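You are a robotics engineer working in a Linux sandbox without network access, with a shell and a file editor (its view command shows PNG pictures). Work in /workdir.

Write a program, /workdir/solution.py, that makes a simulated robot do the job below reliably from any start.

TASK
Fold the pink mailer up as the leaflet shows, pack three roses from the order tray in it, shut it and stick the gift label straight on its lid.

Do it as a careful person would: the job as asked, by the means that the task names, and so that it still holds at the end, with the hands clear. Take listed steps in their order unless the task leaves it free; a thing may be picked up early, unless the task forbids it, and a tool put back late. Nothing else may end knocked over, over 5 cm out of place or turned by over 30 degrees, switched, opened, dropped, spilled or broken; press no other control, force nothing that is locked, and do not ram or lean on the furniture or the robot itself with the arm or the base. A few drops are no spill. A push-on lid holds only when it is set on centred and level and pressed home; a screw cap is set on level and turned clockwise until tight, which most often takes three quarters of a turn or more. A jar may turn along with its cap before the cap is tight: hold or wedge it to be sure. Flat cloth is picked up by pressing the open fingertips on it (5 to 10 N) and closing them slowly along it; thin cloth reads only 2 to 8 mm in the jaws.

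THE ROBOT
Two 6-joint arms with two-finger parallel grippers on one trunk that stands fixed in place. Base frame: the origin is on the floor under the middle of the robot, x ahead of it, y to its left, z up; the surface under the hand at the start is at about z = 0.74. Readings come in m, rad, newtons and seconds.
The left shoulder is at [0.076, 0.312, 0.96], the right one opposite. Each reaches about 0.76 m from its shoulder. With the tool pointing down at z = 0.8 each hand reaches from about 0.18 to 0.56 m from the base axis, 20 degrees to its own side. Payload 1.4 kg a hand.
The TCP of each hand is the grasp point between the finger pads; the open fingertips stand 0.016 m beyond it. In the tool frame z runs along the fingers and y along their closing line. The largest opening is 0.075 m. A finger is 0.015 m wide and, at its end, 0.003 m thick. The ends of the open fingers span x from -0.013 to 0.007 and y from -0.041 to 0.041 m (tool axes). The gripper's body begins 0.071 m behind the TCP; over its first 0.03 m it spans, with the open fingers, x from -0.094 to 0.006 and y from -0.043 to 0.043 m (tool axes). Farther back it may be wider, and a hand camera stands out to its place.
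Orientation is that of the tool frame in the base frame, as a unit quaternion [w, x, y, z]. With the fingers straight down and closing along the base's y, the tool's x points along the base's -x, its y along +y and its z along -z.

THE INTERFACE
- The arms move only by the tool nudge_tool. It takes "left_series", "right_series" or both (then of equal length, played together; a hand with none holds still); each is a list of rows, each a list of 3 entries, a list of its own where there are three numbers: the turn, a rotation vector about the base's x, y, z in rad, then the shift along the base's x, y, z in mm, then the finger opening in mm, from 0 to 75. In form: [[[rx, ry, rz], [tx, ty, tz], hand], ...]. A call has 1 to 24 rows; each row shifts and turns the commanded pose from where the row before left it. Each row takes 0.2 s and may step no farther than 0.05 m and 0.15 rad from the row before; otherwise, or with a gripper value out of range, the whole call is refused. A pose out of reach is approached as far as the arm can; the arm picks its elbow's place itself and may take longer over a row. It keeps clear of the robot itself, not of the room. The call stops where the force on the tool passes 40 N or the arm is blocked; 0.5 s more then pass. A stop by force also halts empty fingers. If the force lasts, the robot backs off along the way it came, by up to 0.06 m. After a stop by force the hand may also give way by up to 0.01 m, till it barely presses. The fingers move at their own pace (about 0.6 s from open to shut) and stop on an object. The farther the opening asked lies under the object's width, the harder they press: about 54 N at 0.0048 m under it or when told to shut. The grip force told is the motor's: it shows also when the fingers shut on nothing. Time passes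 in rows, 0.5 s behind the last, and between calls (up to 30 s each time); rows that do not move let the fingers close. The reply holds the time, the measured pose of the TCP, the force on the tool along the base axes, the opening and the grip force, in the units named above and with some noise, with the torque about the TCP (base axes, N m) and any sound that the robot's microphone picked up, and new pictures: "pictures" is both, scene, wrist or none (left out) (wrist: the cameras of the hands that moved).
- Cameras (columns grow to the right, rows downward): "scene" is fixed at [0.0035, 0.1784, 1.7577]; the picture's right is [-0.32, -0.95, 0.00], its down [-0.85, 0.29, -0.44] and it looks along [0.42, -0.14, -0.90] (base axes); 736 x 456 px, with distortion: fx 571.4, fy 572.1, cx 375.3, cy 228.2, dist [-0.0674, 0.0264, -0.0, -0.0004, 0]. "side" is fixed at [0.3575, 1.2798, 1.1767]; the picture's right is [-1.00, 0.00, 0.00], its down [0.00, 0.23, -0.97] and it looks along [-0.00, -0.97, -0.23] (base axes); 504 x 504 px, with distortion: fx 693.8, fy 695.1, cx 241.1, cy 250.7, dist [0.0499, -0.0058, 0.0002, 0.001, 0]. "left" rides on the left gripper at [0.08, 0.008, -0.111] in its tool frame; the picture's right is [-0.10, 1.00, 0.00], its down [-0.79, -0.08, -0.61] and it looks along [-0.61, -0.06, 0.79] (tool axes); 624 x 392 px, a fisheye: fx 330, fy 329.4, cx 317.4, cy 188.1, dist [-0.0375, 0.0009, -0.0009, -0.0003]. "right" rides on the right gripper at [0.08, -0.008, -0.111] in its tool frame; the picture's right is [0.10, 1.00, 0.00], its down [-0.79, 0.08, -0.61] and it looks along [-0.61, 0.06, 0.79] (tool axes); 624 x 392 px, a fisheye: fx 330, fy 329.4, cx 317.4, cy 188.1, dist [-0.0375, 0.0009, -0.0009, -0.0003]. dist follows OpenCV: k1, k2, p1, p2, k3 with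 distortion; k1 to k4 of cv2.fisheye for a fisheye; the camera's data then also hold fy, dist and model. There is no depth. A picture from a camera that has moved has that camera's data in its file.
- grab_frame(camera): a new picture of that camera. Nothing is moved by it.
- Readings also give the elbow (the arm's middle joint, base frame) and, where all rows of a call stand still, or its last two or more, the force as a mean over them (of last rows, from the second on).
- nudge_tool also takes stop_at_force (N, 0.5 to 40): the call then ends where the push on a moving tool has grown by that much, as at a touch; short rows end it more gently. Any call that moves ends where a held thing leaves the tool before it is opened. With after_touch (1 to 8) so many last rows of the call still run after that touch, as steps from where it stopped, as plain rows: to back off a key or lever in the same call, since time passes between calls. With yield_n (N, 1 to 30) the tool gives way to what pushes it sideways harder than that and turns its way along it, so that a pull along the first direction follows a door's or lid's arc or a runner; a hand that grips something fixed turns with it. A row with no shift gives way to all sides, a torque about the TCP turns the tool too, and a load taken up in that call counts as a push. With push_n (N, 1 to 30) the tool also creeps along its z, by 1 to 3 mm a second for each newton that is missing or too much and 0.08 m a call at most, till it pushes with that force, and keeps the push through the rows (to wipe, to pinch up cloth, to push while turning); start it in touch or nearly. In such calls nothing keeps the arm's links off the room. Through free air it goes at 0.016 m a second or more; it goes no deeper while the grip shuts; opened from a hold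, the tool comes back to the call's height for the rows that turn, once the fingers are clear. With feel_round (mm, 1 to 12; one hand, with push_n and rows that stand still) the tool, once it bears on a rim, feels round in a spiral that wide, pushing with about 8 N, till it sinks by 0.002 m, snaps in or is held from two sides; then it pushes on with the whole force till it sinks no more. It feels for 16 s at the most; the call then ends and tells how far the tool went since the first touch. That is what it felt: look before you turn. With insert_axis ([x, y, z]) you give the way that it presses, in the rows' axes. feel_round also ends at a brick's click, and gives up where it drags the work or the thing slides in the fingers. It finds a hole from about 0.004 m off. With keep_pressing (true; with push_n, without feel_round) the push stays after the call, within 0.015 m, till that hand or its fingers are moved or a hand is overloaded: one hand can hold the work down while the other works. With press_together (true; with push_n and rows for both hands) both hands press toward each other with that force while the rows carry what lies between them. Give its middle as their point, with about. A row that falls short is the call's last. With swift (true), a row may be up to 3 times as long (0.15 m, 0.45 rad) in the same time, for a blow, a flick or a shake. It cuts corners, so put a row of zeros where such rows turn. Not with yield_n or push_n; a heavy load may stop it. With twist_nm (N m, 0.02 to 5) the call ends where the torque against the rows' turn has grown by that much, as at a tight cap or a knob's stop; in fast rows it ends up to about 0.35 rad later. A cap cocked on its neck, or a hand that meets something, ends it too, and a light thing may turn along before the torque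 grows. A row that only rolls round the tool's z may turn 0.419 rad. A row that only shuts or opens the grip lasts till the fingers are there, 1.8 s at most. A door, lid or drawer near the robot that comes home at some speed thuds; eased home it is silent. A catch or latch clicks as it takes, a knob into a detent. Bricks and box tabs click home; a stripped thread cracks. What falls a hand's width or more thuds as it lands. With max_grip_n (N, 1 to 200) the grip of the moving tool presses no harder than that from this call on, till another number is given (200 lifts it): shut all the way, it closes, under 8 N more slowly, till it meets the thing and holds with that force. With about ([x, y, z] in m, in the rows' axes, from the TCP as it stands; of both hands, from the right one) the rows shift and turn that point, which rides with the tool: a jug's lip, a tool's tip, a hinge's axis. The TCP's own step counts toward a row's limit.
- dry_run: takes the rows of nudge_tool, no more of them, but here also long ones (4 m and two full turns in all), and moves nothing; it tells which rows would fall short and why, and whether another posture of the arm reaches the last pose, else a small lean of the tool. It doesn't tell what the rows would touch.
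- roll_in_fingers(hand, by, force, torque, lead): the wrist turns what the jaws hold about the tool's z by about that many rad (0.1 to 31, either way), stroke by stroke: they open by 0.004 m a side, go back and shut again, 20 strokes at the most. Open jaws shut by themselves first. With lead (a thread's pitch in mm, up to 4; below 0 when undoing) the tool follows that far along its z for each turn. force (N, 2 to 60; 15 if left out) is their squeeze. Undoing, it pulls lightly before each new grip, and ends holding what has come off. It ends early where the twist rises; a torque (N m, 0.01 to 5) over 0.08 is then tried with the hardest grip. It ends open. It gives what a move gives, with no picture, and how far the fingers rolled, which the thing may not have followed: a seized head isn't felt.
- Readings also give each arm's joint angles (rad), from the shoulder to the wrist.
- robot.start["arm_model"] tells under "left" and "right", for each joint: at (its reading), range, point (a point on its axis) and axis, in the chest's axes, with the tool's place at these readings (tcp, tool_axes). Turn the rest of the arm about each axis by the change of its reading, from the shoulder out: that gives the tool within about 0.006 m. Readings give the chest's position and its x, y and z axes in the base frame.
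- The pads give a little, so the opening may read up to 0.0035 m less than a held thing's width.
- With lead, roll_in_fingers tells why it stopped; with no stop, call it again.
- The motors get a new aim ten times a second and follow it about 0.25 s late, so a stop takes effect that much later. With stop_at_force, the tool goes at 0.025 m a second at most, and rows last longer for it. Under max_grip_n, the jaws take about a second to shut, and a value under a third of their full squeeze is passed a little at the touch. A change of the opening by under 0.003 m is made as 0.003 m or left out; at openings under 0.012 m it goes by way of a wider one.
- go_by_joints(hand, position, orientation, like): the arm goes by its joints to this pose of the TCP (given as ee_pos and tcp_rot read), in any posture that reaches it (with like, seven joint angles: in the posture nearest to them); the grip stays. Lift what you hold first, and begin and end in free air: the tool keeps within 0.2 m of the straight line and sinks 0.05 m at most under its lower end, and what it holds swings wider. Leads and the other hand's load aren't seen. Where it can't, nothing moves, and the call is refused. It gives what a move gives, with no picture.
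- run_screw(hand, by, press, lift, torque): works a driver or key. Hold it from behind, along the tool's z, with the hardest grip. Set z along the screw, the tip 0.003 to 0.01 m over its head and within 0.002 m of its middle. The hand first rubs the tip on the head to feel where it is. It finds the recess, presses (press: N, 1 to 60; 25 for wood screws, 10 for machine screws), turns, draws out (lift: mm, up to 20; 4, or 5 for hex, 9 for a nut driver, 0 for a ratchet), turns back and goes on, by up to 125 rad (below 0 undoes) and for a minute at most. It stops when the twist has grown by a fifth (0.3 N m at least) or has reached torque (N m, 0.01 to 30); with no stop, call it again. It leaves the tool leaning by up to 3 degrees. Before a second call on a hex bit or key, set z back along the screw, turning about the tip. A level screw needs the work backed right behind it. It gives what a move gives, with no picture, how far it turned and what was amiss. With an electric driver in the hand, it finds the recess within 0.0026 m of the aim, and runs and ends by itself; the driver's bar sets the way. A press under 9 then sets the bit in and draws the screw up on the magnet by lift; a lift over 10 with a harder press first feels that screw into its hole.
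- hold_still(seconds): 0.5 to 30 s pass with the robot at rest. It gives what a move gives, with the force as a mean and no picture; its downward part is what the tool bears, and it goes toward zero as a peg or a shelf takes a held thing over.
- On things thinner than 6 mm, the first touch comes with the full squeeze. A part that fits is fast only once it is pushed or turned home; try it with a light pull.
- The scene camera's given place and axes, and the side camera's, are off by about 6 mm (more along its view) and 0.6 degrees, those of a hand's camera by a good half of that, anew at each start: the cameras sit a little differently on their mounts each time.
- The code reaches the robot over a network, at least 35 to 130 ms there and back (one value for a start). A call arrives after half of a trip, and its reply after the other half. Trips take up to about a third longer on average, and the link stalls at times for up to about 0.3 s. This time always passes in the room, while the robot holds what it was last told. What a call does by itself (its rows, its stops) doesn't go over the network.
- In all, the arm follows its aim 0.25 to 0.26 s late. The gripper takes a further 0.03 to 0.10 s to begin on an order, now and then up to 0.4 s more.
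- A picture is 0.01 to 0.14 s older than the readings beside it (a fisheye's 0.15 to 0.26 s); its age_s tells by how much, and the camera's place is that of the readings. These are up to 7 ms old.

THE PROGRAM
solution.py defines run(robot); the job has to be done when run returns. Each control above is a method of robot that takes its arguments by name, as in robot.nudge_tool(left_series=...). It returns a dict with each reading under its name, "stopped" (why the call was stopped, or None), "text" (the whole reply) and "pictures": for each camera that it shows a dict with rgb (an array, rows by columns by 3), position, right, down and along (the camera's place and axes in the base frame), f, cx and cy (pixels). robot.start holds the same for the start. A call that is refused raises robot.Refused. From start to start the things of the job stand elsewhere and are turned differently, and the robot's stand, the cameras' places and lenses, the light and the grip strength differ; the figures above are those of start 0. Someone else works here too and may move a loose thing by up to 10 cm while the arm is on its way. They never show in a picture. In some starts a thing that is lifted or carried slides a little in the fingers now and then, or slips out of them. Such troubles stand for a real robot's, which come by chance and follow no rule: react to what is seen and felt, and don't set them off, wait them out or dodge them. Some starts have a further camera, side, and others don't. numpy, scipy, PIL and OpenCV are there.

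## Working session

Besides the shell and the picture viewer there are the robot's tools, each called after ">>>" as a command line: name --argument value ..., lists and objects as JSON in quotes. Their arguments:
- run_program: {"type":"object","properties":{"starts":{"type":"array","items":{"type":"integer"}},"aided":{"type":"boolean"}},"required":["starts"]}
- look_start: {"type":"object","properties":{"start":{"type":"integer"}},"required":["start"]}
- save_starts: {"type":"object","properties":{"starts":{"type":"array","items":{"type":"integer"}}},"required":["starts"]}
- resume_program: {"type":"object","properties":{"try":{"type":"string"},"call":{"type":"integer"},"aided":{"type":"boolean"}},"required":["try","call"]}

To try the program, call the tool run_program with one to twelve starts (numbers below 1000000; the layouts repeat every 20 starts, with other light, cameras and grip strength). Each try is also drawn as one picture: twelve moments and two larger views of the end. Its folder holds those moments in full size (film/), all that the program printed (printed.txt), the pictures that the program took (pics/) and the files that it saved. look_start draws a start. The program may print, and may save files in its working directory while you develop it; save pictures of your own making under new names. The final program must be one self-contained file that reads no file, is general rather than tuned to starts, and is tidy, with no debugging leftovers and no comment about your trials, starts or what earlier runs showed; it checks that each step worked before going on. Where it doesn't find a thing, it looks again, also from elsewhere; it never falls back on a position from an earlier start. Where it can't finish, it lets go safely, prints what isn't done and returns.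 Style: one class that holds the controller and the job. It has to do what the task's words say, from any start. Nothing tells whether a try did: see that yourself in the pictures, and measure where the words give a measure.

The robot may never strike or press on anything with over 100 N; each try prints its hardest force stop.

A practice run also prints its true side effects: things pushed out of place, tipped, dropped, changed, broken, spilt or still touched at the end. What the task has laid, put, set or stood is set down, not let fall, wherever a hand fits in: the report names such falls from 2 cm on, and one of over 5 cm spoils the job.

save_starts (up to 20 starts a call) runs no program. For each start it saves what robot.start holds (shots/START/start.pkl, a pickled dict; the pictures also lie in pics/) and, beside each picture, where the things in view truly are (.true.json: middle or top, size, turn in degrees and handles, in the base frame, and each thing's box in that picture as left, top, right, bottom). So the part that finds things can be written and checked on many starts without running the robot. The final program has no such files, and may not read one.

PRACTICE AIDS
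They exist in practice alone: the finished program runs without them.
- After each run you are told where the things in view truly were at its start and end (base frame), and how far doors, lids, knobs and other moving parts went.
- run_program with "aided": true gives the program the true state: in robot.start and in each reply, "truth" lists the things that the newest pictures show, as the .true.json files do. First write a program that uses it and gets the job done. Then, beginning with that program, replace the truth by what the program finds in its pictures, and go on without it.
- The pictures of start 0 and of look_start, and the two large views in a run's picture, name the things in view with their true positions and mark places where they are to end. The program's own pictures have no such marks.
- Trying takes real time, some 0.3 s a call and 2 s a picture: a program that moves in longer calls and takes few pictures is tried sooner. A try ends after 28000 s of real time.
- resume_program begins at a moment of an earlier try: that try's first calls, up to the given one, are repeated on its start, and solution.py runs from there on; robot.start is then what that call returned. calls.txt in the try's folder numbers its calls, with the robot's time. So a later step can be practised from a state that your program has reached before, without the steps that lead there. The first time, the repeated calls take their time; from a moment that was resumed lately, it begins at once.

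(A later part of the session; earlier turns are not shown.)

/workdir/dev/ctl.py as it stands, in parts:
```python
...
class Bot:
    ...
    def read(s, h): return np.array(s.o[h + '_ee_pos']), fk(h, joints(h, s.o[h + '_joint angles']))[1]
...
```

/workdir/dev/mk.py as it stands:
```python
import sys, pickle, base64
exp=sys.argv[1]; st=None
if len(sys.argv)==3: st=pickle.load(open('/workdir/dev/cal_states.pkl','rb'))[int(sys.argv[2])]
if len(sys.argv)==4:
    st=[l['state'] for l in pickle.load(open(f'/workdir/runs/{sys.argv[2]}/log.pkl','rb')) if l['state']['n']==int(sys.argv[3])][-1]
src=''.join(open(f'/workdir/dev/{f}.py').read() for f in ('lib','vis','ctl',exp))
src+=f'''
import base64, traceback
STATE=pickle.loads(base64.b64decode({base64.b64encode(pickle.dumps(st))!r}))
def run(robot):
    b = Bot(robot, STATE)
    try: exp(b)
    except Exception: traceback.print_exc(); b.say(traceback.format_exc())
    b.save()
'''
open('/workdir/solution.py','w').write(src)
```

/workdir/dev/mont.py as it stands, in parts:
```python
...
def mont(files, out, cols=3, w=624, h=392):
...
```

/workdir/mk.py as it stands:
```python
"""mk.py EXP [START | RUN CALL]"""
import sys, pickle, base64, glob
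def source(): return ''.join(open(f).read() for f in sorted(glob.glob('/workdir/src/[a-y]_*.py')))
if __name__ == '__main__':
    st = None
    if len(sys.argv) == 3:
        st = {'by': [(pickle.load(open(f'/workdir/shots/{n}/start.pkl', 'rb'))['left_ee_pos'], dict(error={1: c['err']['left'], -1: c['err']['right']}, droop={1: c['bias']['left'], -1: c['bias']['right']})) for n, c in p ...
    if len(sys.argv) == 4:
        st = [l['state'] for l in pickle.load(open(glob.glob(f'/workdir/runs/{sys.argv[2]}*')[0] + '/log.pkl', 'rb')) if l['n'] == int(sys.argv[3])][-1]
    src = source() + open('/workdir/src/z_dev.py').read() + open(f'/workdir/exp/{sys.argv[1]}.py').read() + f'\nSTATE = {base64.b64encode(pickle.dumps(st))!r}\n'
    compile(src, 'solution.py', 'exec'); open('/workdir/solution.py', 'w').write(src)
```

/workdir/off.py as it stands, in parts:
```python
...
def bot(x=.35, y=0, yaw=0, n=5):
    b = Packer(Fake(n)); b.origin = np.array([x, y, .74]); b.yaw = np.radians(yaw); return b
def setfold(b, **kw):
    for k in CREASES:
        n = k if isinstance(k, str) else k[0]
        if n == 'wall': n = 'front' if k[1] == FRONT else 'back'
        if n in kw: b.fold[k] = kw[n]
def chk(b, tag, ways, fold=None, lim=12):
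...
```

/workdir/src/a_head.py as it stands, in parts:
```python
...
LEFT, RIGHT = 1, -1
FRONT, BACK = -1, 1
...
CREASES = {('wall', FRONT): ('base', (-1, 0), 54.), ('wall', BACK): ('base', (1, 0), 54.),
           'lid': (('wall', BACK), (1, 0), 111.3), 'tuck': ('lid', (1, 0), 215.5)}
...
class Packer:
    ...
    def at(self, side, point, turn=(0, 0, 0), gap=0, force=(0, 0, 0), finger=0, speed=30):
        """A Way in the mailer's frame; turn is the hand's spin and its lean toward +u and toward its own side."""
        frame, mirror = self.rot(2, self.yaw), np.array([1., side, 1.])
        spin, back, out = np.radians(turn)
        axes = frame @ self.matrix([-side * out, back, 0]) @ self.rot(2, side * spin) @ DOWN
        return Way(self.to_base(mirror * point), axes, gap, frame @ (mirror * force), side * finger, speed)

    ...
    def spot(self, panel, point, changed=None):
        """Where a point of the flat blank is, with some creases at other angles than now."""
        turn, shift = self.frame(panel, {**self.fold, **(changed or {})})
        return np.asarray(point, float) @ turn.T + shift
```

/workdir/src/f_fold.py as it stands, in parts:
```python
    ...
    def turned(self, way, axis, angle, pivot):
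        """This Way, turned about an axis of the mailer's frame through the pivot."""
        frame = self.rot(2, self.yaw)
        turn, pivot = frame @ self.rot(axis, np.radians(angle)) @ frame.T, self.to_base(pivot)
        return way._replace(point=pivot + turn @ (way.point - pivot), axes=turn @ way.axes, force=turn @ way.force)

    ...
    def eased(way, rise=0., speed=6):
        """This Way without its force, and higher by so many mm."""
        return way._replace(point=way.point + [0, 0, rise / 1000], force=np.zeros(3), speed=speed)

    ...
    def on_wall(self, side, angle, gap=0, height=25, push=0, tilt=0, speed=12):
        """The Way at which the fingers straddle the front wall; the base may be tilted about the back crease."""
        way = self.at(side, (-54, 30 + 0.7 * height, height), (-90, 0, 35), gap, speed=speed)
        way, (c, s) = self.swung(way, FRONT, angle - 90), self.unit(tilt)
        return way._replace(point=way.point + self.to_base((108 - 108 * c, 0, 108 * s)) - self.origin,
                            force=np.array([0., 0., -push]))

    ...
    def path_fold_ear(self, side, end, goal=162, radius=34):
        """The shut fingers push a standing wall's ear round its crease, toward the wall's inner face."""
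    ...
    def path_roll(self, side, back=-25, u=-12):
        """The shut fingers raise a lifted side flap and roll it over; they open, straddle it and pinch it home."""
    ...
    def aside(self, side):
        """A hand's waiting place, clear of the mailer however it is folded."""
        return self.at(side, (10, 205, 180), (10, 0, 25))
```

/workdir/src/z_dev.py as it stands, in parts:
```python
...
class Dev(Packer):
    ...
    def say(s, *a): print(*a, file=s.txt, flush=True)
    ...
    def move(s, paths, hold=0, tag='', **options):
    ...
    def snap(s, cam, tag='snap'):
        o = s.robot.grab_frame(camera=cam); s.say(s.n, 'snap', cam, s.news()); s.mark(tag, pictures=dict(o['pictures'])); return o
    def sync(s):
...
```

```bash
cd /workdir; ./lg
```

```text
049_start5
67 87 r [-53,-44,30] d=[-2,0,5] F=[0,-1,12] g=2.4 fw=88 l=1
68 behind l [89,113,56] d=[-36,13,-56] F=[-2,1,0] g=0.0 bw=74 l=0 lbe=85
69 nudge l [58,102,128] d=[3,2,-5] F=[7,0,0] g=0.0 box=(3,-2,-2,0) bw=92 fw=87 l=3 llw=3 row=0
70 back l [95,99,125] d=[1,-1,-2] F=[-7,0,0] g=0.0 l=1 llw=1
71 away l [9,206,177] d=[-1,1,-3] F=[6,0,1] g=0.0 
72 near() l [-21,225,65] d=[-9,3,-5] F=[0,0,2] g=0.0 box=(0,0,0,0)
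73 tilt r [-52,-49,33] d=[1,-2,2] F=[1,2,4] g=2.4 box=(2,-3,0,3) row=3
74 under l [-17,204,8] d=[-5,1,-2] F=[-2,2,2] g=0.0 box=(3,-5,0,3) low=1
75 level l [-16,202,9] d=[-4,0,-3] F=[-1,3,-3] g=0.0 box=(3,-5,0,0) fw=88 liw=3 low=6 lwt=3 row=1
75 level r [-49,-48,30] d=[3,-5,5] F=[-4,-8,18] g=2.4 
77 roll10 l [-12,75,100] d=[0,0,0] F=[-3,4,0] g=0.0 box=(4,-5,0,0) bw=91 lbe=89 liw=7 low=85 lwt=22
78 roll14 l [-15,39,67] d=[-3,-7,-1] F=[-2,4,3] g=56.3 lbe=90 liw=13 low=90 lwt=74
79 roll15 l [-16,49,42] d=[-4,-1,-3] F=[-1,2,3] g=56.3 lbe=89 lfe=92 liw=54 low=86 lwt=77
80 roll16 l [-18,56,17] d=[-6,4,-3] F=[0,-2,5] g=56.3 bw=92 l=0 lfe=90 liw=60 low=89 lwt=98
81 roll19 l [-17,64,16] d=[-5,-6,-4] F=[3,-5,-2] g=29.8 box=(5,0,1,0) bw=91 fw=87 l=2 lfe=89 liw=62
82 roll23 l [-16,83,15] d=[-4,-2,-5] F=[2,-4,0] g=8.7 box=(5,1,1,0) bw=89 l=5 lbe=90 lfe=90 liw=109 low=90 lwt=72
83 hold l [-17,83,15] d=[-5,-2,-5] F=[3,-4,0] g=8.7 
84 snap side 
```

```bash
cd /workdir; cat > exp/x17.py <<'EOF'
class Exp(Dev):
    def exp(s):
        h = LEFT; o = RIGHT; W = ('wall', BACK)
        def go(h, *P, **k):
            if not s.go(h, *P, pictures='wrist', **k): s.move({h: P[-1:], o: [hold]}, pictures='wrist', **k)
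        hold = s.way[o]; w = s.way[h]
        go(h, w, hold=10, tag='hold')
        for g in (20, 10, 5, 2): go(h, w, hold=5, max_grip_n=g, tag='g%d' % g); s.say(s.reply['left_grip_force'])
        for g in (12, 16, 25, 45): go(h, w._replace(gap=g, point=w.point - [0, g / 2000, 0]), hold=3, tag='open%d' % g)
        s.snap('right')
EOF
python3 mk.py x17 049 84
```

```text
(no output)
```

>>> resume_program --try "049_start5" --call 84 --aided true

```text
start 5: the program ran to its end; ended at 237 s after 10 calls; force stops 0; side effects: gift mailer front is still touched; picture: runs/050_start5/film.png
truly, at the start (base frame, m): pink mailer middle [0.375, -0.074, 0.741], turned -93.0 degrees; rose middle [0.431, 0.299, 0.769], turned -173.0 degrees; pink mailer inside top [0.379, -0.075, 0.743], turned -93.0 degrees; rose middle [0.396, 0.232, 0.769], turned 117.0 degrees; rose middle [0.507, 0.288, 0.769], turned -103.0 degrees; gift label middle [0.42, -0.405, 0.815], turned -66.0 degrees; pink mailer front wall middle [0.293, -0.07, 0.741], turned to -0.0 degrees (shut 90.0, open 0.0); pink mailer right front ear middle [0.288, -0.178, 0.741], turned to -0.0 degrees (shut 90.0, open 0.0); pink mailer right outer wall middle [0.369, -0.191, 0.741], turned to 0.0 degrees (shut 90.0, open 0.0); pink mailer right wall top middle [0.367, -0.223, 0.741], turned to -0.0 degrees (shut 90.0, open 0.0); pink mailer right inner wall middle [0.365, -0.254, 0.741], turned to -0.0 degrees (shut 90.0, open 0.0); pink mailer back wall middle [0.458, -0.079, 0.741], turned to -0.0 degrees (shut 90.0, open 0.0); pink mailer right back ear middle [0.45, -0.187, 0.741], turned to 0.0 degrees (shut 90.0, open 0.0); pink mailer left front ear middle [0.3, 0.038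, 0.741], turned to -0.0 degrees (shut 90.0, open 0.0); pink mailer left outer wall middle [0.381, 0.043, 0.741], turned to 0.0 degrees (shut 90.0, open 0.0); pink mailer left wall top middle [0.383, 0.074, 0.741], turned to -0.0 degrees (shut 90.0, open 0.0)
truly, at the end (base frame, m): pink mailer middle [0.407, -0.081, 0.741], turned -93.0 degrees; rose middle [0.431, 0.299, 0.769], turned -173.0 degrees; pink mailer inside top [0.411, -0.081, 0.743], turned -93.0 degrees; rose middle [0.396, 0.232, 0.769], turned 117.0 degrees; rose middle [0.507, 0.288, 0.769], turned -103.0 degrees; gift label middle [0.42, -0.405, 0.815], turned -66.0 degrees; pink mailer left front ear middle [0.38, 0.006, 0.77], turned to 89.5 degrees (shut 90.0, open 0.0); pink mailer left outer wall middle [0.412, 0.008, 0.77], turned to 89.7 degrees (shut 90.0, open 0.0); pink mailer left inner wall middle [0.412, 0.001, 0.772], turned to 103.9 degrees (shut 90.0, open 0.0); pink mailer left wall top middle [0.412, 0.004, 0.799], turned to 75.2 degrees (shut 90.0, open 0.0); pink mailer front wall middle [0.352, -0.077, 0.77], turned to 87.0 degrees (shut 90.0, open 0.0); pink mailer right front ear middle [0.346, -0.186, 0.769], turned to 0.2 degrees (shut 90.0, open 0.0); pink mailer left back ear middle [0.442, 0.003, 0.768], turned to 89.5 degrees (shut 90.0, open 0.0); pink mailer right outer wall middle [0.4, -0.198, 0.742], turned to 0.9 degrees (shut 90.0, open 0.0); pink mailer left lid wing middle [0.464, 0.014, 0.852], turned to 1.3 degrees (shut 90.0, open 0.0); pink mailer back wall middle [0.461, -0.084, 0.77], turned to 90.8 degrees (shut 90.0, open 0.0)
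truly, parts that move: pink mailer front wall turns from 90 (shut) to 0 (open) degrees: -0 at the start, -0 to 91.2 on the way, 87 at the end; pink mailer right front ear turns from 90 (shut) to 0 (open) degrees: -0 at the start, -0 to 0.2 on the way, 0.2 at the end; pink mailer right outer wall turns from 90 (shut) to 0 (open) degrees: 0 at the start, 0 to 2.8 on the way, 0.9 at the end; pink mailer right wall top turns from 90 (shut) to 0 (open) degrees: -0 at the start, -0 to 1.3 on the way, 1.2 at the end; pink mailer right inner wall turns from 90 (shut) to 0 (open) degrees: -0 at the start, -0 to 1.2 on the way, 1.2 at the end; pink mailer back wall turns from 90 (shut) to 0 (open) degrees: -0 at the start, -0 to 92.5 on the way, 90.8 at the end; pink mailer right back ear turns from 90 (shut) to 0 (open) degrees: 0 at the start, -17.7 to 0 on the way, -17.7 at the end; pink mailer left front ear turns from 90 (shut) to 0 (open) degrees: -0 at the start, -0 to 94.4 on the way, 89.5 at the end
```

```bash
cd /workdir; ./lg; python3 - <<'EOF'
import sys,cv2,glob; sys.path.insert(0,'dev'); from mont import mont
d=sorted(glob.glob('runs/*'))[-1]
L=sorted(glob.glob(d+'/pics/*left.png')); S=sorted(glob.glob(d+'/pics/*right.png'))
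mont([cv2.imread(f) for f in [L[-9],L[-4],L[-1],S[-1]]],'tmp/a.png',2,624,392)
EOF
```

```text
050_start5
85 hold l [-17,83,15] d=[-5,-2,-5] F=[2,-3,0] g=8.7 
86 g20 l [-17,83,15] d=[-5,-2,-5] F=[2,-3,0] g=8.8 bw=91 l=1 liw=108
19.5
87 g10 l [-17,83,15] d=[-5,-2,-5] F=[2,-3,-1] g=9.2 
12.9
88 g5 l [-17,83,15] d=[-5,-2,-5] F=[2,-2,-1] g=9.4 
7.3
89 g2 l [-17,83,15] d=[-5,-2,-5] F=[2,-2,0] g=9.4 
5.8
90 open12 l [-16,81,15] d=[-5,2,-5] F=[1,-1,0] g=12.2 bw=89 l=5 liw=105 lwt=74
91 open16 l [-18,80,15] d=[-6,3,-5] F=[-2,0,0] g=16.3 liw=104 lwt=75
92 open25 l [-18,76,15] d=[-7,4,-5] F=[-1,1,0] g=25.3 
93 open45 l [-16,65,16] d=[-5,2,-4] F=[-4,3,1] g=45.2 bw=91 l=0
94 snap right 
```

View /workdir/tmp/a.png

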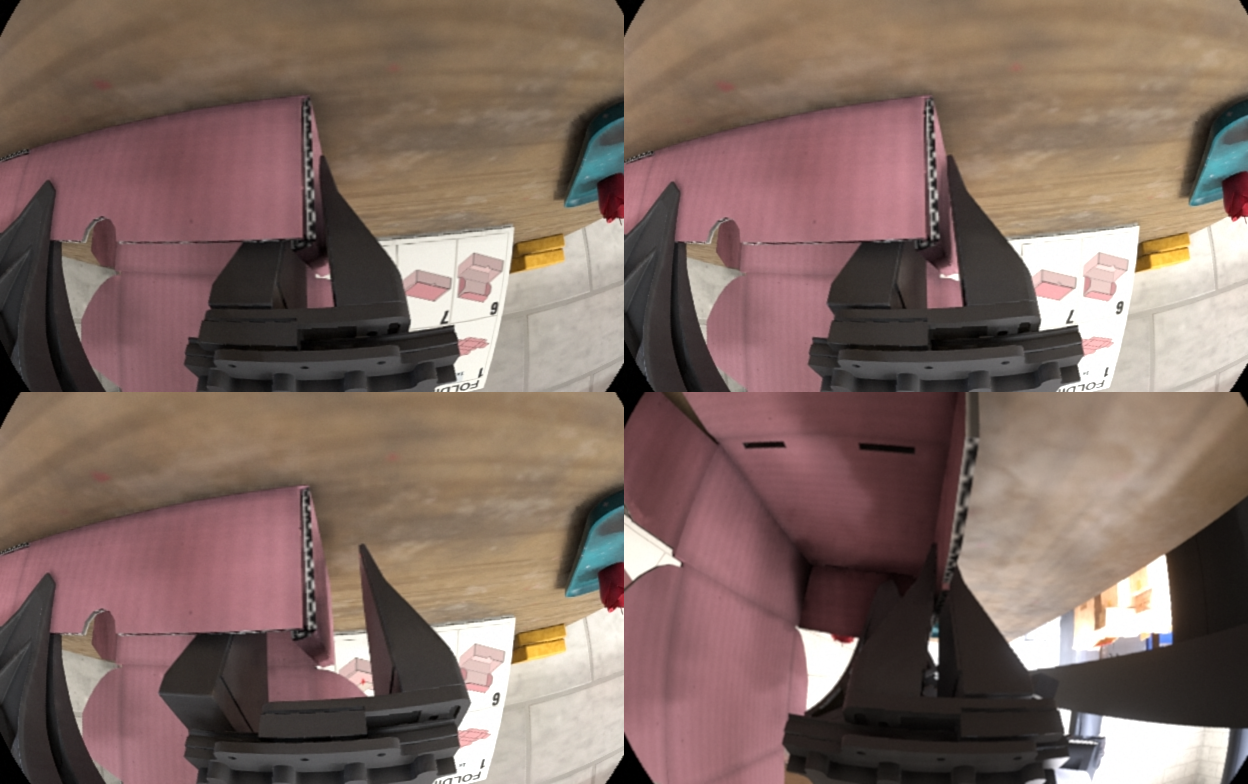

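```bash
cd /workdir; python3 - <<'EOF'
import pickle,glob
for r in ('049','050'):
    for l in pickle.load(open(glob.glob(f'runs/{r}*')[0]+'/log.pkl','rb')):
        t=l['reply']['text']
        if 'ound' in t or 'click' in t or 'hear' in t: print(r,l['n'],t[-300:])
print(list(l['reply'].keys())); print(t[:1500])
EOF
tail -12 runs/050*/calls.txt | cut -c1-150; cat runs/050*/printed.txt | head
cat > exp/x17.py <<'EOF'
class Exp(Dev):
    def exp(s):
        h = LEFT; o = RIGHT; W = ('wall', BACK)
        def go(h, *P, **k):
            if not s.go(h, *P, pictures='wrist', **k): s.move({h: P[-1:], o: [hold]}, pictures='wrist', **k)
        hold = s.way[o]; s.sync()
        def w(z, gap=0, f=0, turn=(90, -15, 15), speed=15): return s.at(h, (-5, 85, z), turn, gap, (0, 0, -f), speed=speed)
        go(h, w(80, 45, turn=(0, -33, 0)), w(85), w(66), max_grip_n=200)
        for f in (1, 3, 6, 10, 15, 22): go(h, w(61, f=f, speed=4), tag='press%d' % f)
        go(h, w(62), w(90), s.aside(h)); s.snap('side')
EOF
python3 mk.py x17 050 94
```

```text
['stopped', 'text', 't', 'left_ee_pos', 'left_tcp_rot', 'left_contact_force', 'left_mean force', 'left_torque', 'left_finger_gap', 'left_grip_force', 'left_joint angles', 'left_elbow', 'right_ee_pos', 'right_tcp_rot', 'right_contact_force', 'right_mean force', 'right_torque', 'right_finger_gap', 'right_grip_force', 'right_joint angles', 'right_elbow', "left joints allow a turn about the tool's z of", 'chest position', 'chest axes', 'truth']
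t: 236.8
left_ee_pos: [0.3787, -0.0073, 0.7797]
left_tcp_rot: [0.294, 0.044, 0.954, -0.042]
left_contact_force: [-3.3, 3.7, 1.3]
left_mean force: [-2.89, 2.8, 1.04]
left_torque: [-0.1, -0.01, -0.01]
left_finger_gap: 0.0452
left_grip_force: 0.1
left_joint angles: [0.84, 0.609, 0.0, 1.943, 0.089, 1.922, 0.656]
left_elbow: [0.1741, 0.1729, 1.1763]
right_ee_pos: [0.3443, -0.1289, 0.7846]
right_tcp_rot: [0.246, -0.65, 0.69, 0.204]
right_contact_force: [-2.6, -2.5, 14.0]
right_mean force: [-3.11, -2.08, 15.05]
right_torque: [0.1, -0.07, 0.0]
right_finger_gap: 0.0024
right_grip_force: 59.4
right_joint angles: [0.37, 0.344, 0.0, 2.356, 0.096, 1.009, -1.038]
right_elbow: [0.162, -0.261, 1.209]
left joints allow a turn about the tool's z of: [2.793, -1.396]
chest position: [-0.0003, 0.0, 0.9599]
chest axes: [[1.0, 0.0, 0.0002], [0.0, 1.0, 0.0], [-0.0002, 0.0, 1.0]]
83 220.7 s nudge_tool
84 220.8 s grab_frame
85 223.6 s nudge_tool
86 225.4 s nudge_tool
87 227.2 s nudge_tool
88 229.0 s nudge_tool
89 230.8 s nudge_tool
90 232.4 s nudge_tool
91 233.8 s nudge_tool
92 235.2 s nudge_tool
93 236.8 s nudge_tool
94 236.9 s grab_frame
```

>>> resume_program --try "050_start5" --call 94 --aided true

```text
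start 5: the program ran to its end; ended at 253 s after 9 calls; force stops 0; side effects: gift mailer front is still touched; picture: runs/051_start5/film.png
truly, at the start (base frame, m): pink mailer middle [0.375, -0.074, 0.741], turned -93.0 degrees; rose middle [0.431, 0.299, 0.769], turned -173.0 degrees; pink mailer inside top [0.379, -0.075, 0.743], turned -93.0 degrees; rose middle [0.396, 0.232, 0.769], turned 117.0 degrees; rose middle [0.507, 0.288, 0.769], turned -103.0 degrees; gift label middle [0.42, -0.405, 0.815], turned -66.0 degrees; pink mailer front wall middle [0.293, -0.07, 0.741], turned to -0.0 degrees (shut 90.0, open 0.0); pink mailer right front ear middle [0.288, -0.178, 0.741], turned to -0.0 degrees (shut 90.0, open 0.0); pink mailer right outer wall middle [0.369, -0.191, 0.741], turned to 0.0 degrees (shut 90.0, open 0.0); pink mailer right wall top middle [0.367, -0.223, 0.741], turned to -0.0 degrees (shut 90.0, open 0.0); pink mailer right inner wall middle [0.365, -0.254, 0.741], turned to -0.0 degrees (shut 90.0, open 0.0); pink mailer back wall middle [0.458, -0.079, 0.741], turned to -0.0 degrees (shut 90.0, open 0.0); pink mailer right back ear middle [0.45, -0.187, 0.741], turned to 0.0 degrees (shut 90.0, open 0.0); pink mailer left front ear middle [0.3, 0.038, 0.741], turned to -0.0 degrees (shut 90.0, open 0.0); pink mailer left outer wall middle [0.381, 0.043, 0.741], turned to 0.0 degrees (shut 90.0, open 0.0); pink mailer left wall top middle [0.383, 0.074, 0.741], turned to -0.0 degrees (shut 90.0, open 0.0)
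truly, at the end (base frame, m): pink mailer middle [0.407, -0.081, 0.742], turned -93.0 degrees; rose middle [0.431, 0.299, 0.769], turned -173.0 degrees; pink mailer inside top [0.411, -0.081, 0.743], turned -93.0 degrees; rose middle [0.396, 0.232, 0.769], turned 117.0 degrees; rose middle [0.507, 0.288, 0.769], turned -103.0 degrees; gift label middle [0.42, -0.405, 0.815], turned -66.0 degrees; pink mailer front wall middle [0.352, -0.077, 0.77], turned to 87.2 degrees (shut 90.0, open 0.0); pink mailer right front ear middle [0.346, -0.186, 0.769], turned to 0.2 degrees (shut 90.0, open 0.0); pink mailer right outer wall middle [0.401, -0.197, 0.742], turned to 0.9 degrees (shut 90.0, open 0.0); pink mailer right wall top middle [0.399, -0.229, 0.742], turned to 1.2 degrees (shut 90.0, open 0.0); pink mailer back wall middle [0.461, -0.084, 0.77], turned to 90.7 degrees (shut 90.0, open 0.0); pink mailer right back ear middle [0.462, -0.191, 0.769], turned to -17.7 degrees (shut 90.0, open 0.0); pink mailer right lid wing middle [0.454, -0.181, 0.852], turned to 0.0 degrees (shut 90.0, open 0.0); pink mailer lid middle [0.46, -0.084, 0.851], turned to -0.1 degrees (shut 90.0, open 0.0); pink mailer right inner wall middle [0.397, -0.26, 0.744], turned to 1.2 degrees (shut 90.0, open 0.0); pink mailer left inner wall middle [0.412, 0.001, 0.772], turned to 99.6 degrees (shut 90.0, open 0.0)
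truly, parts that move: pink mailer front wall turns from 90 (shut) to 0 (open) degrees: -0 at the start, -0 to 87.2 on the way, 87.2 at the end; pink mailer right front ear turns from 90 (shut) to 0 (open) degrees: -0 at the start, -0 to 0.2 on the way, 0.2 at the end; pink mailer right outer wall turns from 90 (shut) to 0 (open) degrees: 0 at the start, 0 to 0.9 on the way, 0.9 at the end; pink mailer right wall top turns from 90 (shut) to 0 (open) degrees: -0 at the start, -0 to 1.2 on the way, 1.2 at the end; pink mailer right inner wall turns from 90 (shut) to 0 (open) degrees: -0 at the start, -0 to 1.2 on the way, 1.2 at the end; pink mailer back wall turns from 90 (shut) to 0 (open) degrees: -0 at the start, -0 to 90.8 on the way, 90.7 at the end; pink mailer right back ear turns from 90 (shut) to 0 (open) degrees: 0 at the start, -17.7 to 0 on the way, -17.7 at the end; pink mailer left front ear turns from 90 (shut) to 0 (open) degrees: -0 at the start, -0 to 90 on the way, 90 at the end
```

```bash
cd /workdir; ./lg
```

```text
051_start5
95 near(tk:4 lfe:6 low:6 lwt:4 liw:6 llw:8) l [-11,87,64] d=[-6,2,-2] F=[0,0,2] g=0.0 box=(0,0,0,0) liw=103 lwt=76
96 press1 l [-12,87,60] d=[-7,2,-1] F=[-1,1,4] g=0.0 bw=89 l=4 liw=101 lwt=78
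97 press3 l [-12,87,60] d=[-7,2,-1] F=[-1,0,7] g=0.0 liw=100 lwt=79
   !! ['heard: click, click']
98 press6 l [-12,87,59] d=[-7,2,-2] F=[0,1,10] g=0.0 lwt=80
99 press10 l [-14,86,58] d=[-9,1,-3] F=[-1,1,15] g=0.0 
100 press15 l [-15,86,57] d=[-10,1,-4] F=[-2,0,18] g=0.0 
101 press22 l [-19,86,52] d=[-14,1,-9] F=[0,-1,23] g=0.0 
102 near(lfe:1 lbe:9 low:1 lwt:0 liw:2) l [10,204,178] d=[0,-1,-2] F=[-5,0,-2] g=0.0 bw=91 l=0
103 snap side 
```

```bash
cd /workdir; cat > exp/x18.py <<'EOF'
class Exp(Dev):
    def exp(s):
        W = ('wall', BACK)
        def go(h, *P, **k):
            if not s.go(h, *P, pictures='wrist', **k): s.move({h: P[-1:], o: [hold]}, pictures='wrist', **k)
        s.sync(); o = RIGHT; hold = s.way[o]
        w = s.eased(hold, 2, 15); w2 = w._replace(point=w.point + [-.015, .09, 0])
        go(o, w, w2, s.eased(w2, -2), tag='shift'); w2 = w2._replace(gap=30); go(o, w2, hold=2, tag='open'); s.snap('side'); s.sync()
        go(o, s.on_wall(o, 88, 30, 100), s.aside(o))
        h = RIGHT; o = LEFT
        go(o, s.on_wall(o, 88, 40, 110, speed=30), s.on_wall(o, 88, 40)); go(o, s.on_wall(o, 88), hold=4, tag='grip'); hold = s.on_wall(o, 88, push=8); go(o, hold, tag='push')
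        s.snap('side'); s.sync()
        for end in (BACK, FRONT):
            P = s.path_fold_ear(h, end, radius=30)
            go(h, *P[:3]); go(h, *P[3:9], tag='ear'); go(h, *P[9:12], tag='ear'); go(h, *P[12:15], hold=15, tag='ear'); go(h, *P[15:], s.aside(h), tag='ear out')
        s.sync(); P = s.path_roll(h, -33, -12)
        go(h, P[0])
        go(o, s.turned(hold._replace(force=hold.force * .3, speed=4), 0, 7 * h, (0, 88 * o, 0)), tag='tilt')
        go(h, *P[1:3], tag='under')
        s.move({h: [P[3]], o: [hold._replace(speed=4)]}, pictures='wrist', tag='level')
        for a, b in ((4, 10), (10, 14), (14, 15), (15, 16), (16, 19), (19, 23)):
            go(h, *P[a:b], tag='roll%d' % b)
        go(h, P[-1], hold=10, tag='hold')
        go(h, s.at(h, (-12, 85, 20), (0, -33, 0), 25), hold=3, tag='open')
EOF
python3 mk.py x18 051 103
```

```text
(no output)
```

>>> resume_program --try "051_start5" --call 103 --aided true

```text
start 5: the program ran to its end; ended at 337 s after 33 calls; force stops 0; side effects: gift mailer is still touched; gift mailer flap is still touched; picture: runs/052_start5/film.png
truly, at the start (base frame, m): pink mailer middle [0.375, -0.074, 0.741], turned -93.0 degrees; rose middle [0.431, 0.299, 0.769], turned -173.0 degrees; pink mailer inside top [0.379, -0.075, 0.743], turned -93.0 degrees; rose middle [0.396, 0.232, 0.769], turned 117.0 degrees; rose middle [0.507, 0.288, 0.769], turned -103.0 degrees; gift label middle [0.42, -0.405, 0.815], turned -66.0 degrees; pink mailer front wall middle [0.293, -0.07, 0.741], turned to -0.0 degrees (shut 90.0, open 0.0); pink mailer right front ear middle [0.288, -0.178, 0.741], turned to -0.0 degrees (shut 90.0, open 0.0); pink mailer right outer wall middle [0.369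, -0.191, 0.741], turned to 0.0 degrees (shut 90.0, open 0.0); pink mailer right wall top middle [0.367, -0.223, 0.741], turned to -0.0 degrees (shut 90.0, open 0.0); pink mailer right inner wall middle [0.365, -0.254, 0.741], turned to -0.0 degrees (shut 90.0, open 0.0); pink mailer back wall middle [0.458, -0.079, 0.741], turned to -0.0 degrees (shut 90.0, open 0.0); pink mailer right back ear middle [0.45, -0.187, 0.741], turned to 0.0 degrees (shut 90.0, open 0.0); pink mailer left front ear middle [0.3, 0.038, 0.741], turned to -0.0 degrees (shut 90.0, open 0.0); pink mailer left outer wall middle [0.381, 0.043, 0.741], turned to 0.0 degrees (shut 90.0, open 0.0); pink mailer left wall top middle [0.383, 0.074, 0.741], turned to -0.0 degrees (shut 90.0, open 0.0)
truly, at the end (base frame, m): pink mailer middle [0.367, 0.051, 0.741], turned -82.0 degrees; rose middle [0.431, 0.299, 0.769], turned -173.0 degrees; pink mailer inside top [0.371, 0.052, 0.743], turned -82.0 degrees; rose middle [0.396, 0.232, 0.769], turned 117.0 degrees; rose middle [0.507, 0.288, 0.769], turned -103.0 degrees; gift label middle [0.42, -0.405, 0.815], turned -66.0 degrees; pink mailer right outer wall middle [0.383, -0.065, 0.742], turned to 0.0 degrees (shut 90.0, open 0.0); pink mailer right back ear middle [0.41, -0.033, 0.769], turned to 80.1 degrees (shut 90.0, open 0.0); pink mailer right front ear middle [0.333, -0.062, 0.769], turned to 14.0 degrees (shut 90.0, open 0.0); pink mailer front wall middle [0.312, 0.044, 0.77], turned to 87.5 degrees (shut 90.0, open 0.0); pink mailer left inner wall middle [0.356, 0.132, 0.77], turned to 85.4 degrees (shut 90.0, open 0.0); pink mailer left outer wall middle [0.355, 0.139, 0.77], turned to 89.5 degrees (shut 90.0, open 0.0); pink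 mailer right wall top middle [0.387, -0.096, 0.742], turned to 0.8 degrees (shut 90.0, open 0.0); pink mailer left wall top middle [0.355, 0.136, 0.798], turned to 93.9 degrees (shut 90.0, open 0.0); pink mailer right inner wall middle [0.392, -0.127, 0.742], turned to 0.9 degrees (shut 90.0, open 0.0); pink mailer back wall middle [0.42, 0.059, 0.77], turned to 89.7 degrees (shut 90.0, open 0.0)
truly, parts that move: pink mailer front wall turns from 90 (shut) to 0 (open) degrees: -0 at the start, -0 to 88.6 on the way, 87.5 at the end; pink mailer right front ear turns from 90 (shut) to 0 (open) degrees: -0 at the start, -0 to 14.6 on the way, 14 at the end; pink mailer right outer wall turns from 90 (shut) to 0 (open) degrees: 0 at the start, 0 to 0.9 on the way, 0 at the end; pink mailer right wall top turns from 90 (shut) to 0 (open) degrees: -0 at the start, -0 to 1.2 on the way, 0.8 at the end; pink mailer right inner wall turns from 90 (shut) to 0 (open) degrees: -0 at the start, -0 to 1.2 on the way, 0.9 at the end; pink mailer back wall turns from 90 (shut) to 0 (open) degrees: -0 at the start, -0 to 90.8 on the way, 89.7 at the end; pink mailer right back ear turns from 90 (shut) to 0 (open) degrees: 0 at the start, -17.7 to 141.8 on the way, 80.1 at the end; pink mailer left front ear turns from 90 (shut) to 0 (open) degrees: -0 at the start, -0 to 90.3 on the way, 90 at the end
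```

```bash
cd /workdir; ./lg
```

```text
052_start5
104 shift r [-75,45,30] d=[4,0,4] F=[-3,-4,6] g=2.4 box=(-19,90,0,1)
105 open r [-76,45,26] d=[2,0,-1] F=[-1,-1,-3] g=30.3 box=(-19,90,0,0)
106 snap side 
108 near(fw:9) r [11,-205,179] d=[1,0,-1] F=[-5,0,-2] g=0.0 box=(0,0,0,0)
110 near(lfe:6 low:8 lwt:3 liw:2) l [-24,27,60] d=[30,-20,35] F=[-4,5,14] g=36.9 box=(37,-52,-2,0)
111 grip l [-11,23,63] d=[44,-24,38] F=[0,2,11] g=0.0 box=(39,-54,-2,0) fw=89 liw=99 lwt=81
112 push l [-12,23,62] d=[43,-24,37] F=[0,2,17] g=0.0 liw=92 lwt=88
113 snap side 
114 near(rbe:6) r [77,-105,21] d=[-2,-3,-6] F=[5,-1,-1] g=0.0 box=(0,0,0,0) bw=89 l=4 liw=90 lwt=90 row=0
115 ear r [16,-98,23] d=[-9,-3,-5] F=[3,-1,-2] g=0.0 bw=91 l=0 liw=89 lwt=91 rbe=81
116 ear r [24,-69,20] d=[-8,-4,-8] F=[0,-1,2] g=0.0 lwt=92 rbe=126
117 ear r [37,-65,20] d=[-3,-7,-8] F=[-3,-2,2] g=0.0 box=(1,0,1,0) liw=88 rbe=142
118 ear out r [12,-203,180] d=[2,2,0] F=[-5,1,-2] g=0.0 box=(2,1,2,0) liw=87 lwt=93
119 near(rfe:-5) r [-75,-116,29] d=[-2,-7,2] F=[-4,-5,3] g=0.0 bw=93 l=-5 liw=86 lwt=94 rbe=80 rfe=1
120 ear r [-28,-94,26] d=[-4,-3,-2] F=[4,1,-2] g=0.0 box=(-11,45,14,0) bw=91 fw=88 l=-3 liw=85 lwt=95 rfe=15
121 ear r [-32,-65,28] d=[0,-1,0] F=[-3,-1,1] g=0.0 box=(-60,90,16,0) bw=93 rfe=14
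122 ear r [-50,-60,24] d=[-9,-1,-3] F=[0,0,-1] g=0.0 bw=90
123 ear out r [14,-207,179] d=[4,-2,-1] F=[-5,1,-2] g=0.0 l=-2 lwt=94
124 near() r [-15,-225,67] d=[-3,-3,-3] F=[-1,-2,3] g=0.0 box=(0,0,0,0)
125 tilt l [-42,34,23] d=[-10,13,-10] F=[2,-3,-2] g=0.0 box=(-10,8,-2,1)
126 under r [-14,-201,10] d=[-2,2,0] F=[1,-1,1] g=0.0 
127 level r [-15,-195,12] d=[-3,7,0] F=[2,0,-2] g=0.0 box=(-9,10,-3,0)
127 level l [-48,42,6] d=[-15,24,-19] F=[-1,1,2] g=0.0 
129 roll10 r [-13,-72,99] d=[-1,3,-1] F=[-3,-3,0] g=0.0 l=-3
130 roll14 r [-24,-47,56] d=[-12,-1,-12] F=[-3,-4,1] g=56.3 
131 roll15 r [-31,-64,26] d=[-19,-14,-19] F=[-3,-3,1] g=56.3 
132 roll16 r [-29,-73,4] d=[-17,-21,-16] F=[0,0,3] g=56.3 box=(-9,10,-4,0)
133 roll19 r [-21,-79,8] d=[-9,-9,-12] F=[2,4,-2] g=30.3 box=(-8,5,-3,0)
134 roll23 r [-21,-91,10] d=[-9,-6,-10] F=[3,2,-2] g=0.0 
135 hold r [-21,-91,10] d=[-9,-6,-10] F=[2,2,-1] g=0.0 
136 open r [-15,-87,16] d=[-3,-2,-4] F=[3,3,-2] g=25.0 
```

```bash
cd /workdir; python3 - <<'EOF'
t=open('exp/x18.py').read()
a=t.index("        s.sync(); o = RIGHT"); b=t.index("        for end in")
t=t[:a]+"""        s.sync(); o = RIGHT; h = LEFT; hold = s.way[o]
        def w(z, gap, f=0, speed=25): return s.at(h, (-5, 85, z), (0, -33, 0), gap, (0, 0, -f), speed=speed)
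        go(h, s.at(h, (-30, 180, 150), (0, -33, 10)), w(90, 40), w(28, 40, speed=12)); go(h, w(28, 0), hold=4, tag='grip')
        go(o, s.eased(hold)._replace(gap=30), hold=2, tag='open'); go(o, s.on_wall(o, 88, 30, 100), s.aside(o))
        hold = w(28, 0, 8); h, o = o, h; go(o, hold, tag='push'); s.sync()
"""+t[b:]
open('exp/x18.py','w').write(t)
EOF
python3 mk.py x18 052 104
```

```text
(no output)
```

>>> resume_program --try "052_start5" --call 104 --aided true

```text
start 5: the program ran to its end; ended at 336 s after 29 calls; force stops 0; side effects: gift mailer left side is still touched; gift mailer left inner is still touched; picture: runs/053_start5/film.png
truly, at the start (base frame, m): pink mailer middle [0.375, -0.074, 0.741], turned -93.0 degrees; rose middle [0.431, 0.299, 0.769], turned -173.0 degrees; pink mailer inside top [0.379, -0.075, 0.743], turned -93.0 degrees; rose middle [0.396, 0.232, 0.769], turned 117.0 degrees; rose middle [0.507, 0.288, 0.769], turned -103.0 degrees; gift label middle [0.42, -0.405, 0.815], turned -66.0 degrees; pink mailer front wall middle [0.293, -0.07, 0.741], turned to -0.0 degrees (shut 90.0, open 0.0); pink mailer right front ear middle [0.288, -0.178, 0.741], turned to -0.0 degrees (shut 90.0, open 0.0); pink mailer right outer wall middle [0.369, -0.191, 0.741], turned to 0.0 degrees (shut 90.0, open 0.0); pink mailer right wall top middle [0.367, -0.223, 0.741], turned to -0.0 degrees (shut 90.0, open 0.0); pink mailer right inner wall middle [0.365, -0.254, 0.741], turned to -0.0 degrees (shut 90.0, open 0.0); pink mailer back wall middle [0.458, -0.079, 0.741], turned to -0.0 degrees (shut 90.0, open 0.0); pink mailer right back ear middle [0.45, -0.187, 0.741], turned to 0.0 degrees (shut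 90.0, open 0.0); pink mailer left front ear middle [0.3, 0.038, 0.741], turned to -0.0 degrees (shut 90.0, open 0.0); pink mailer left outer wall middle [0.381, 0.043, 0.741], turned to 0.0 degrees (shut 90.0, open 0.0); pink mailer left wall top middle [0.383, 0.074, 0.741], turned to -0.0 degrees (shut 90.0, open 0.0)
truly, at the end (base frame, m): pink mailer middle [0.394, 0.011, 0.742], turned -92.0 degrees; rose middle [0.431, 0.299, 0.769], turned -173.0 degrees; pink mailer inside top [0.398, 0.011, 0.743], turned -92.0 degrees; rose middle [0.396, 0.232, 0.769], turned 117.0 degrees; rose middle [0.507, 0.288, 0.769], turned -103.0 degrees; gift label middle [0.42, -0.405, 0.815], turned -66.0 degrees; pink mailer right front ear middle [0.359, -0.073, 0.77], turned to 89.5 degrees (shut 90.0, open 0.0); pink mailer left front ear middle [0.364, 0.097, 0.77], turned to 89.5 degrees (shut 90.0, open 0.0); pink mailer left inner wall middle [0.396, 0.093, 0.772], turned to 100.5 degrees (shut 90.0, open 0.0); pink mailer left outer wall middle [0.396, 0.1, 0.77], turned to 89.9 degrees (shut 90.0, open 0.0); pink mailer left wall top middle [0.396, 0.096, 0.799], turned to 80.0 degrees (shut 90.0, open 0.0); pink mailer right outer wall middle [0.391, -0.077, 0.77], turned to 89.7 degrees (shut 90.0, open 0.0); pink mailer right inner wall middle [0.391, -0.07, 0.772], turned to 103.9 degrees (shut 90.0, open 0.0); pink mailer right wall top middle [0.391, -0.074, 0.799], turned to 75.2 degrees (shut 90.0, open 0.0); pink mailer right back ear middle [0.422, -0.075, 0.77], turned to 89.5 degrees (shut 90.0, open 0.0); pink mailer front wall middle [0.338, 0.013, 0.77], turned to 86.5 degrees (shut 90.0, open 0.0)
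truly, parts that move: pink mailer front wall turns from 90 (shut) to 0 (open) degrees: -0 at the start, -0 to 87.6 on the way, 86.5 at the end; pink mailer right front ear turns from 90 (shut) to 0 (open) degrees: -0 at the start, -0 to 165.7 on the way, 89.5 at the end; pink mailer right outer wall turns from 90 (shut) to 0 (open) degrees: 0 at the start, 0 to 90.4 on the way, 89.7 at the end; pink mailer right wall top turns from 90 (shut) to 0 (open) degrees: -0 at the start, -0 to 98.2 on the way, 75.2 at the end; pink mailer right inner wall turns from 90 (shut) to 0 (open) degrees: -0 at the start, -0 to 107.3 on the way, 103.9 at the end; pink mailer back wall turns from 90 (shut) to 0 (open) degrees: -0 at the start, -0 to 90.7 on the way, 90.7 at the end; pink mailer right back ear turns from 90 (shut) to 0 (open) degrees: 0 at the start, -17.7 to 143 on the way, 89.5 at the end; pink mailer left front ear turns from 90 (shut) to 0 (open) degrees: -0 at the start, -0 to 89.8 on the way, 89.5 at the end
```

```bash
cd /workdir; ./lg
```

```text
053_start5
105 near() l [-11,88,25] d=[-6,3,-3] F=[0,1,3] g=39.9 box=(1,0,0,1) l=2
106 grip l [-10,86,25] d=[-5,1,-3] F=[1,0,2] g=8.7 box=(1,1,0,1) l=3
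107 open r [-58,-44,24] d=[2,0,-1] F=[-2,-1,1] g=30.3 
109 near(fw:9) r [12,-205,179] d=[2,0,-1] F=[-5,0,-1] g=0.0 l=0
110 push l [-10,84,25] d=[-5,-1,-3] F=[2,0,9] g=8.7 
111 near(rbe:6) r [79,-105,23] d=[0,-3,-4] F=[7,0,-2] g=0.0 box=(0,0,0,1) bw=92
112 ear r [16,-98,22] d=[-9,-4,-6] F=[2,-1,-3] g=0.0 fw=86 rbe=79
113 ear r [26,-70,20] d=[-6,-5,-8] F=[1,-1,3] g=0.0 box=(1,0,0,1) bw=91 l=2 rbe=124
114 ear r [40,-66,18] d=[-1,-8,-10] F=[-2,-3,2] g=0.0 box=(2,1,0,1) l=1 rbe=143
115 ear out r [13,-204,180] d=[3,1,0] F=[-5,1,-1] g=0.0 box=(2,1,1,1) fw=87 l=0 rbe=81
116 near(rfe:-5) r [-77,-118,29] d=[-3,-9,2] F=[-3,-5,4] g=0.0 box=(1,1,0,1) l=2
117 ear r [-33,-101,23] d=[-8,-10,-6] F=[0,-1,2] g=0.0 box=(2,2,1,1) bw=93 rfe=53
118 ear r [-32,-82,22] d=[1,-18,-6] F=[-2,-7,1] g=0.0 box=(1,2,0,1) bw=90 l=3 rfe=125
119 ear r [-39,-70,24] d=[2,-12,-5] F=[-1,-4,3] g=0.0 box=(-2,2,-1,0) bw=89 rfe=166
120 ear out r [12,-207,179] d=[2,-2,-1] F=[-4,1,-1] g=0.0 bw=91 l=0 rfe=94
121 near() r [-15,-223,68] d=[-3,-1,-2] F=[1,1,2] g=0.0 box=(1,0,0,0)
122 tilt l [-11,89,25] d=[-6,4,-4] F=[1,-3,0] g=8.7 box=(-1,2,0,6)
123 under r [-15,-201,9] d=[-3,2,-1] F=[0,0,2] g=0.0 
124 level r [-12,-199,13] d=[0,3,1] F=[1,-2,-4] g=0.0 box=(0,1,0,0) l=1 riw=5 row=10 rwt=5
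124 level l [-11,84,24] d=[-7,2,-4] F=[-3,2,8] g=8.7 
126 roll10 r [-9,-77,101] d=[3,-2,0] F=[-3,-5,1] g=0.0 box=(1,2,1,0) l=-3 riw=8 row=90 rwt=10
127 roll14 r [-11,-39,68] d=[1,7,0] F=[-2,-3,2] g=55.9 bw=90 fw=88 l=-2 rbe=90 riw=13 rwt=73
128 roll15 r [-12,-48,43] d=[0,2,-2] F=[-1,-3,4] g=55.9 rbe=89 rfe=95 riw=45 row=86 rwt=80
129 roll16 r [-17,-59,14] d=[-5,-7,-6] F=[0,1,5] g=55.9 rfe=89 riw=60 row=89 rwt=98
130 roll19 r [-17,-65,15] d=[-5,5,-5] F=[2,5,-1] g=29.8 box=(1,-3,1,0) bw=88 riw=62
131 roll23 r [-16,-83,15] d=[-4,2,-5] F=[2,3,0] g=8.3 box=(2,-2,1,0) fw=86 rbe=90 rfe=90 riw=107 row=90 rwt=73
132 hold r [-16,-83,15] d=[-4,2,-5] F=[2,2,0] g=8.3 
133 open r [-16,-88,15] d=[-4,-3,-5] F=[1,1,-2] g=25.3 riw=104 rwt=75
```

```bash
cd /workdir; cat >> src/f_fold.py <<'EOF'

    def path_crease(self, side, panel, point, turn):
        """One of the open fingers pushes a flap of the upright lid right round; then both pinch it against the lid."""
        def pad(angle, gap=70, push=0.6, beyond=0., speed=10):
            place = np.add(point, np.multiply(CREASES[panel][1], beyond))
            at, ahead = self.spot(panel, [(*place, -4), (*place, -3)], {panel: angle})
            return self.at(side, at, turn, gap, (ahead - at) * push, np.sign(turn[0]), speed)
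        return [pad(-20, push=0, beyond=55, speed=30), pad(-35, push=0, speed=15),
                *(pad(angle) for angle in range(0, 136, 15)),
                pad(145, 52), pad(152, 36), pad(160, 22), pad(170, 12), pad(188, 0, 0)]
EOF
cat > tmp/t1.py <<'EOF'
from off import *
b=bot(.394,.01); setfold(b, front=88, back=90, ear=90, outer=90, top=85, inner=95)
hold=b.at(LEFT,(-5,85,28),(0,-33,0),9)
for turn in ((90,0,55),(90,0,70),(-90,0,70)):
    P=b.path_crease(RIGHT,('wing',LEFT),(170,108),turn)
    for i in (0,1,5,8,11,16): chk(b,f'{turn} {i}',{RIGHT:P[i],LEFT:hold},lim=15)
setfold(b,wing=97)
for turn,v in (((90,0,0),0),((90,0,20),20),((-90,0,20),20)):
    P=b.path_crease(RIGHT,'tuck',(248,v),turn)
    for i in (0,1,5,8,11,16): chk(b,f'{turn} {i}',{RIGHT:P[i],LEFT:hold},lim=15)
EOF
./py tmp/t1.py | sed 's/| l reach.*| apart/| apart/' | cut -c1-200
```

```text
(90,0,55) 0 | r reach=65 trunk=261 table=82 q=[-3,55,75,54,55,-86] {} | apart=209
(90,0,55) 1 | r reach=40 trunk=269 table=82 q=[5,50,85,39,55,-98] {wing-:7} | apart=152
(90,0,55) 5 | r reach=40 trunk=244 table=82 q=[5,43,99,32,55,-98] {} | apart=146
(90,0,55) 8 | r reach=29 trunk=230 table=82 q=[8,40,104,25,54,-103] {} | apart=124
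(90,0,55) 11 | r reach=18 trunk=236 table=82 q=[11,41,103,21,54,-109] {wing-:1} | apart=101
(90,0,55) 16 | r reach=11 trunk=244 table=82 q=[13,39,106,16,53,-112] {lid:-3,wing-:-5} | apart=94
(90,0,70) 0 | r reach=37 trunk=243 table=57 q=[-4,63,71,57,70,-78] {} | apart=210
(90,0,70) 1 | r reach=37 trunk=254 table=57 q=[3,56,87,29,70,-99] {wing-:8} | apart=153
(90,0,70) 5 | r reach=36 trunk=244 table=57 q=[3,49,101,22,70,-99] {} | apart=147
(90,0,70) 8 | r reach=21 trunk=230 table=57 q=[6,46,107,10,69,-107] {} | apart=125
(90,0,70) 11 | r reach=4 trunk=233 table=57 q=[9,47,108,1,68,-116] {wing-:6} | apart=102
(90,0,70) 16 | r reach=-6 trunk=224 table=57 q=[12,45,112,-6,67,-121] {lid:-3,wing-:-9} | apart=94
(-90,0,70) 0 | r reach=36 trunk=271 table=61 q=[0,51,75,56,70,91] {} | apart=210
(-90,0,70) 1 | r reach=38 trunk=279 table=61 q=[7,44,88,30,69,70] {wing-:8} | apart=153
(-90,0,70) 5 | r reach=38 trunk=247 table=61 q=[7,36,102,23,69,70] {} | apart=147
(-90,0,70) 8 | r reach=41 trunk=234 table=61 q=[10,33,108,12,68,62] {} | apart=125
(-90,0,70) 11 | r reach=44 trunk=239 table=61 q=[14,34,107,6,66,55] {wing-:2} | apart=102
(-90,0,70) 16 | r reach=47 trunk=249 table=61 q=[16,33,110,0,65,50] {lid:-3,tuck:-3,wing-:-13} | apart=94
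(90,0,0) 0 | r reach=-99 trunk=231 table=212 q=[30,61,14,105,0,-120] {tuck:12} | apart=52
(90,0,0) 1 | r reach=-55 trunk=217 table=174 q=[31,66,14,100,0,-121] {lid:11,tuck:-1} | apart=43
(90,0,0) 5 | r reach=-24 trunk=226 table=190 q=[33,62,18,100,0,-123] {} | apart=23
(90,0,0) 8 | r reach=-13 trunk=258 table=169 q=[34,50,45,84,0,-124] {} | apart=13
(90,0,0) 11 | r reach=-12 trunk=256 table=144 q=[34,51,49,79,0,-124] {tuck:6} | apart=20
(90,0,0) 16 | r reach=-13 trunk=263 table=136 q=[34,48,57,74,0,-124] {lid:-3,tuck:-9} | apart=23
(90,0,20) 0 | r reach=-37 trunk=238 table=236 q=[22,61,14,97,18,-113] {} | apart=82
(90,0,20) 1 | r reach=8 trunk=265 table=185 q=[23,50,48,74,18,-114] {tuck:6} | apart=79
(90,0,20) 5 | r reach=4 trunk=272 table=189 q=[25,38,68,65,18,-116] {} | apart=52
(90,0,20) 8 | r reach=2 trunk=251 table=167 q=[26,35,77,59,18,-117] {tuck:14} | apart=51
(90,0,20) 11 | r reach=3 trunk=247 table=143 q=[25,37,79,55,18,-117] {tuck:-3,wing-:7} | apart=50
(90,0,20) 16 | r reach=2 trunk=256 table=132 q=[26,36,84,50,18,-117] {lid:-3,tuck:-14,wing-:-4} | apart=36
(-90,0,20) 0 | r reach=-80 trunk=233 table=214 q=[30,60,14,95,17,58] {tuck:5} | apart=51
(-90,0,20) 1 | r reach=-45 trunk=219 table=177 q=[31,65,14,90,17,57] {lid:14,tuck:-8} | apart=33
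(-90,0,20) 5 | r reach=17 trunk=255 table=189 q=[34,52,37,80,17,55] {} | apart=17
(-90,0,20) 8 | r reach=37 trunk=259 table=167 q=[35,45,53,70,16,54] {} | apart=-6
(-90,0,20) 11 | r reach=46 trunk=256 table=143 q=[34,47,57,65,16,54] {tuck:3} | apart=-9
(-90,0,20) 16 | r reach=56 trunk=267 table=136 q=[35,44,64,60,16,54] {lid:-3,tuck:-12} | apart=-0
```

```bash
cd /workdir; cat > exp/x19.py <<'EOF'
class Exp(Dev):
    def exp(s):
        h = RIGHT; o = LEFT; W = ('wall', BACK)
        def go(h, *P, **k):
            if not s.go(h, *P, pictures='wrist', **k): s.move({h: P[-1:], o: [hold]}, pictures='wrist', **k)
        hold = s.way[o]; s.sync()
        def w(z, gap=0, f=0, turn=(75, -15, 15), speed=15): return s.at(h, (0, 85, z), turn, gap, (0, 0, -f), speed=speed)
        go(h, w(80, 25, turn=(0, -33, 0)), w(85), w(66))
        go(h, w(61, f=1, speed=4), w(61, f=12, speed=4), tag='press')
        go(h, w(62), w(90), s.aside(h)); s.sync()
        P = s.path_crease(h, ('wing', LEFT), (170, 108), (90, 0, 50))
        go(h, *P[:2]); go(h, *P[2:7], tag='wing60'); go(h, *P[7:12], tag='wing135'); go(h, *P[12:14], tag='w'); go(h, *P[14:], hold=8, tag='pinch')
        g = s.at(h, (52, 45, 118), (90, 0, 50), 70, speed=15)
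        go(h, P[13], P[10], P[7], P[0]._replace(finger=0), s.aside(h), tag='off'); s.snap('side'); s.sync()
        P = s.path_crease(h, 'tuck', (248, 20), (85, -10, 20))
        go(h, s.at(h, (50, 150, 250), (60, -15, 25)), P[0]._replace(point=P[0].point - [0, 0, .015]), P[1]); go(h, *P[2:7], tag='tuck60'); go(h, *P[7:12], tag='tuck135'); go(h, *P[12:14], tag='t'); go(h, *P[14:], hold=20, tag='pinch')
        s.snap('side')
EOF
python3 mk.py x19 053 133
```

```text
(no output)
```

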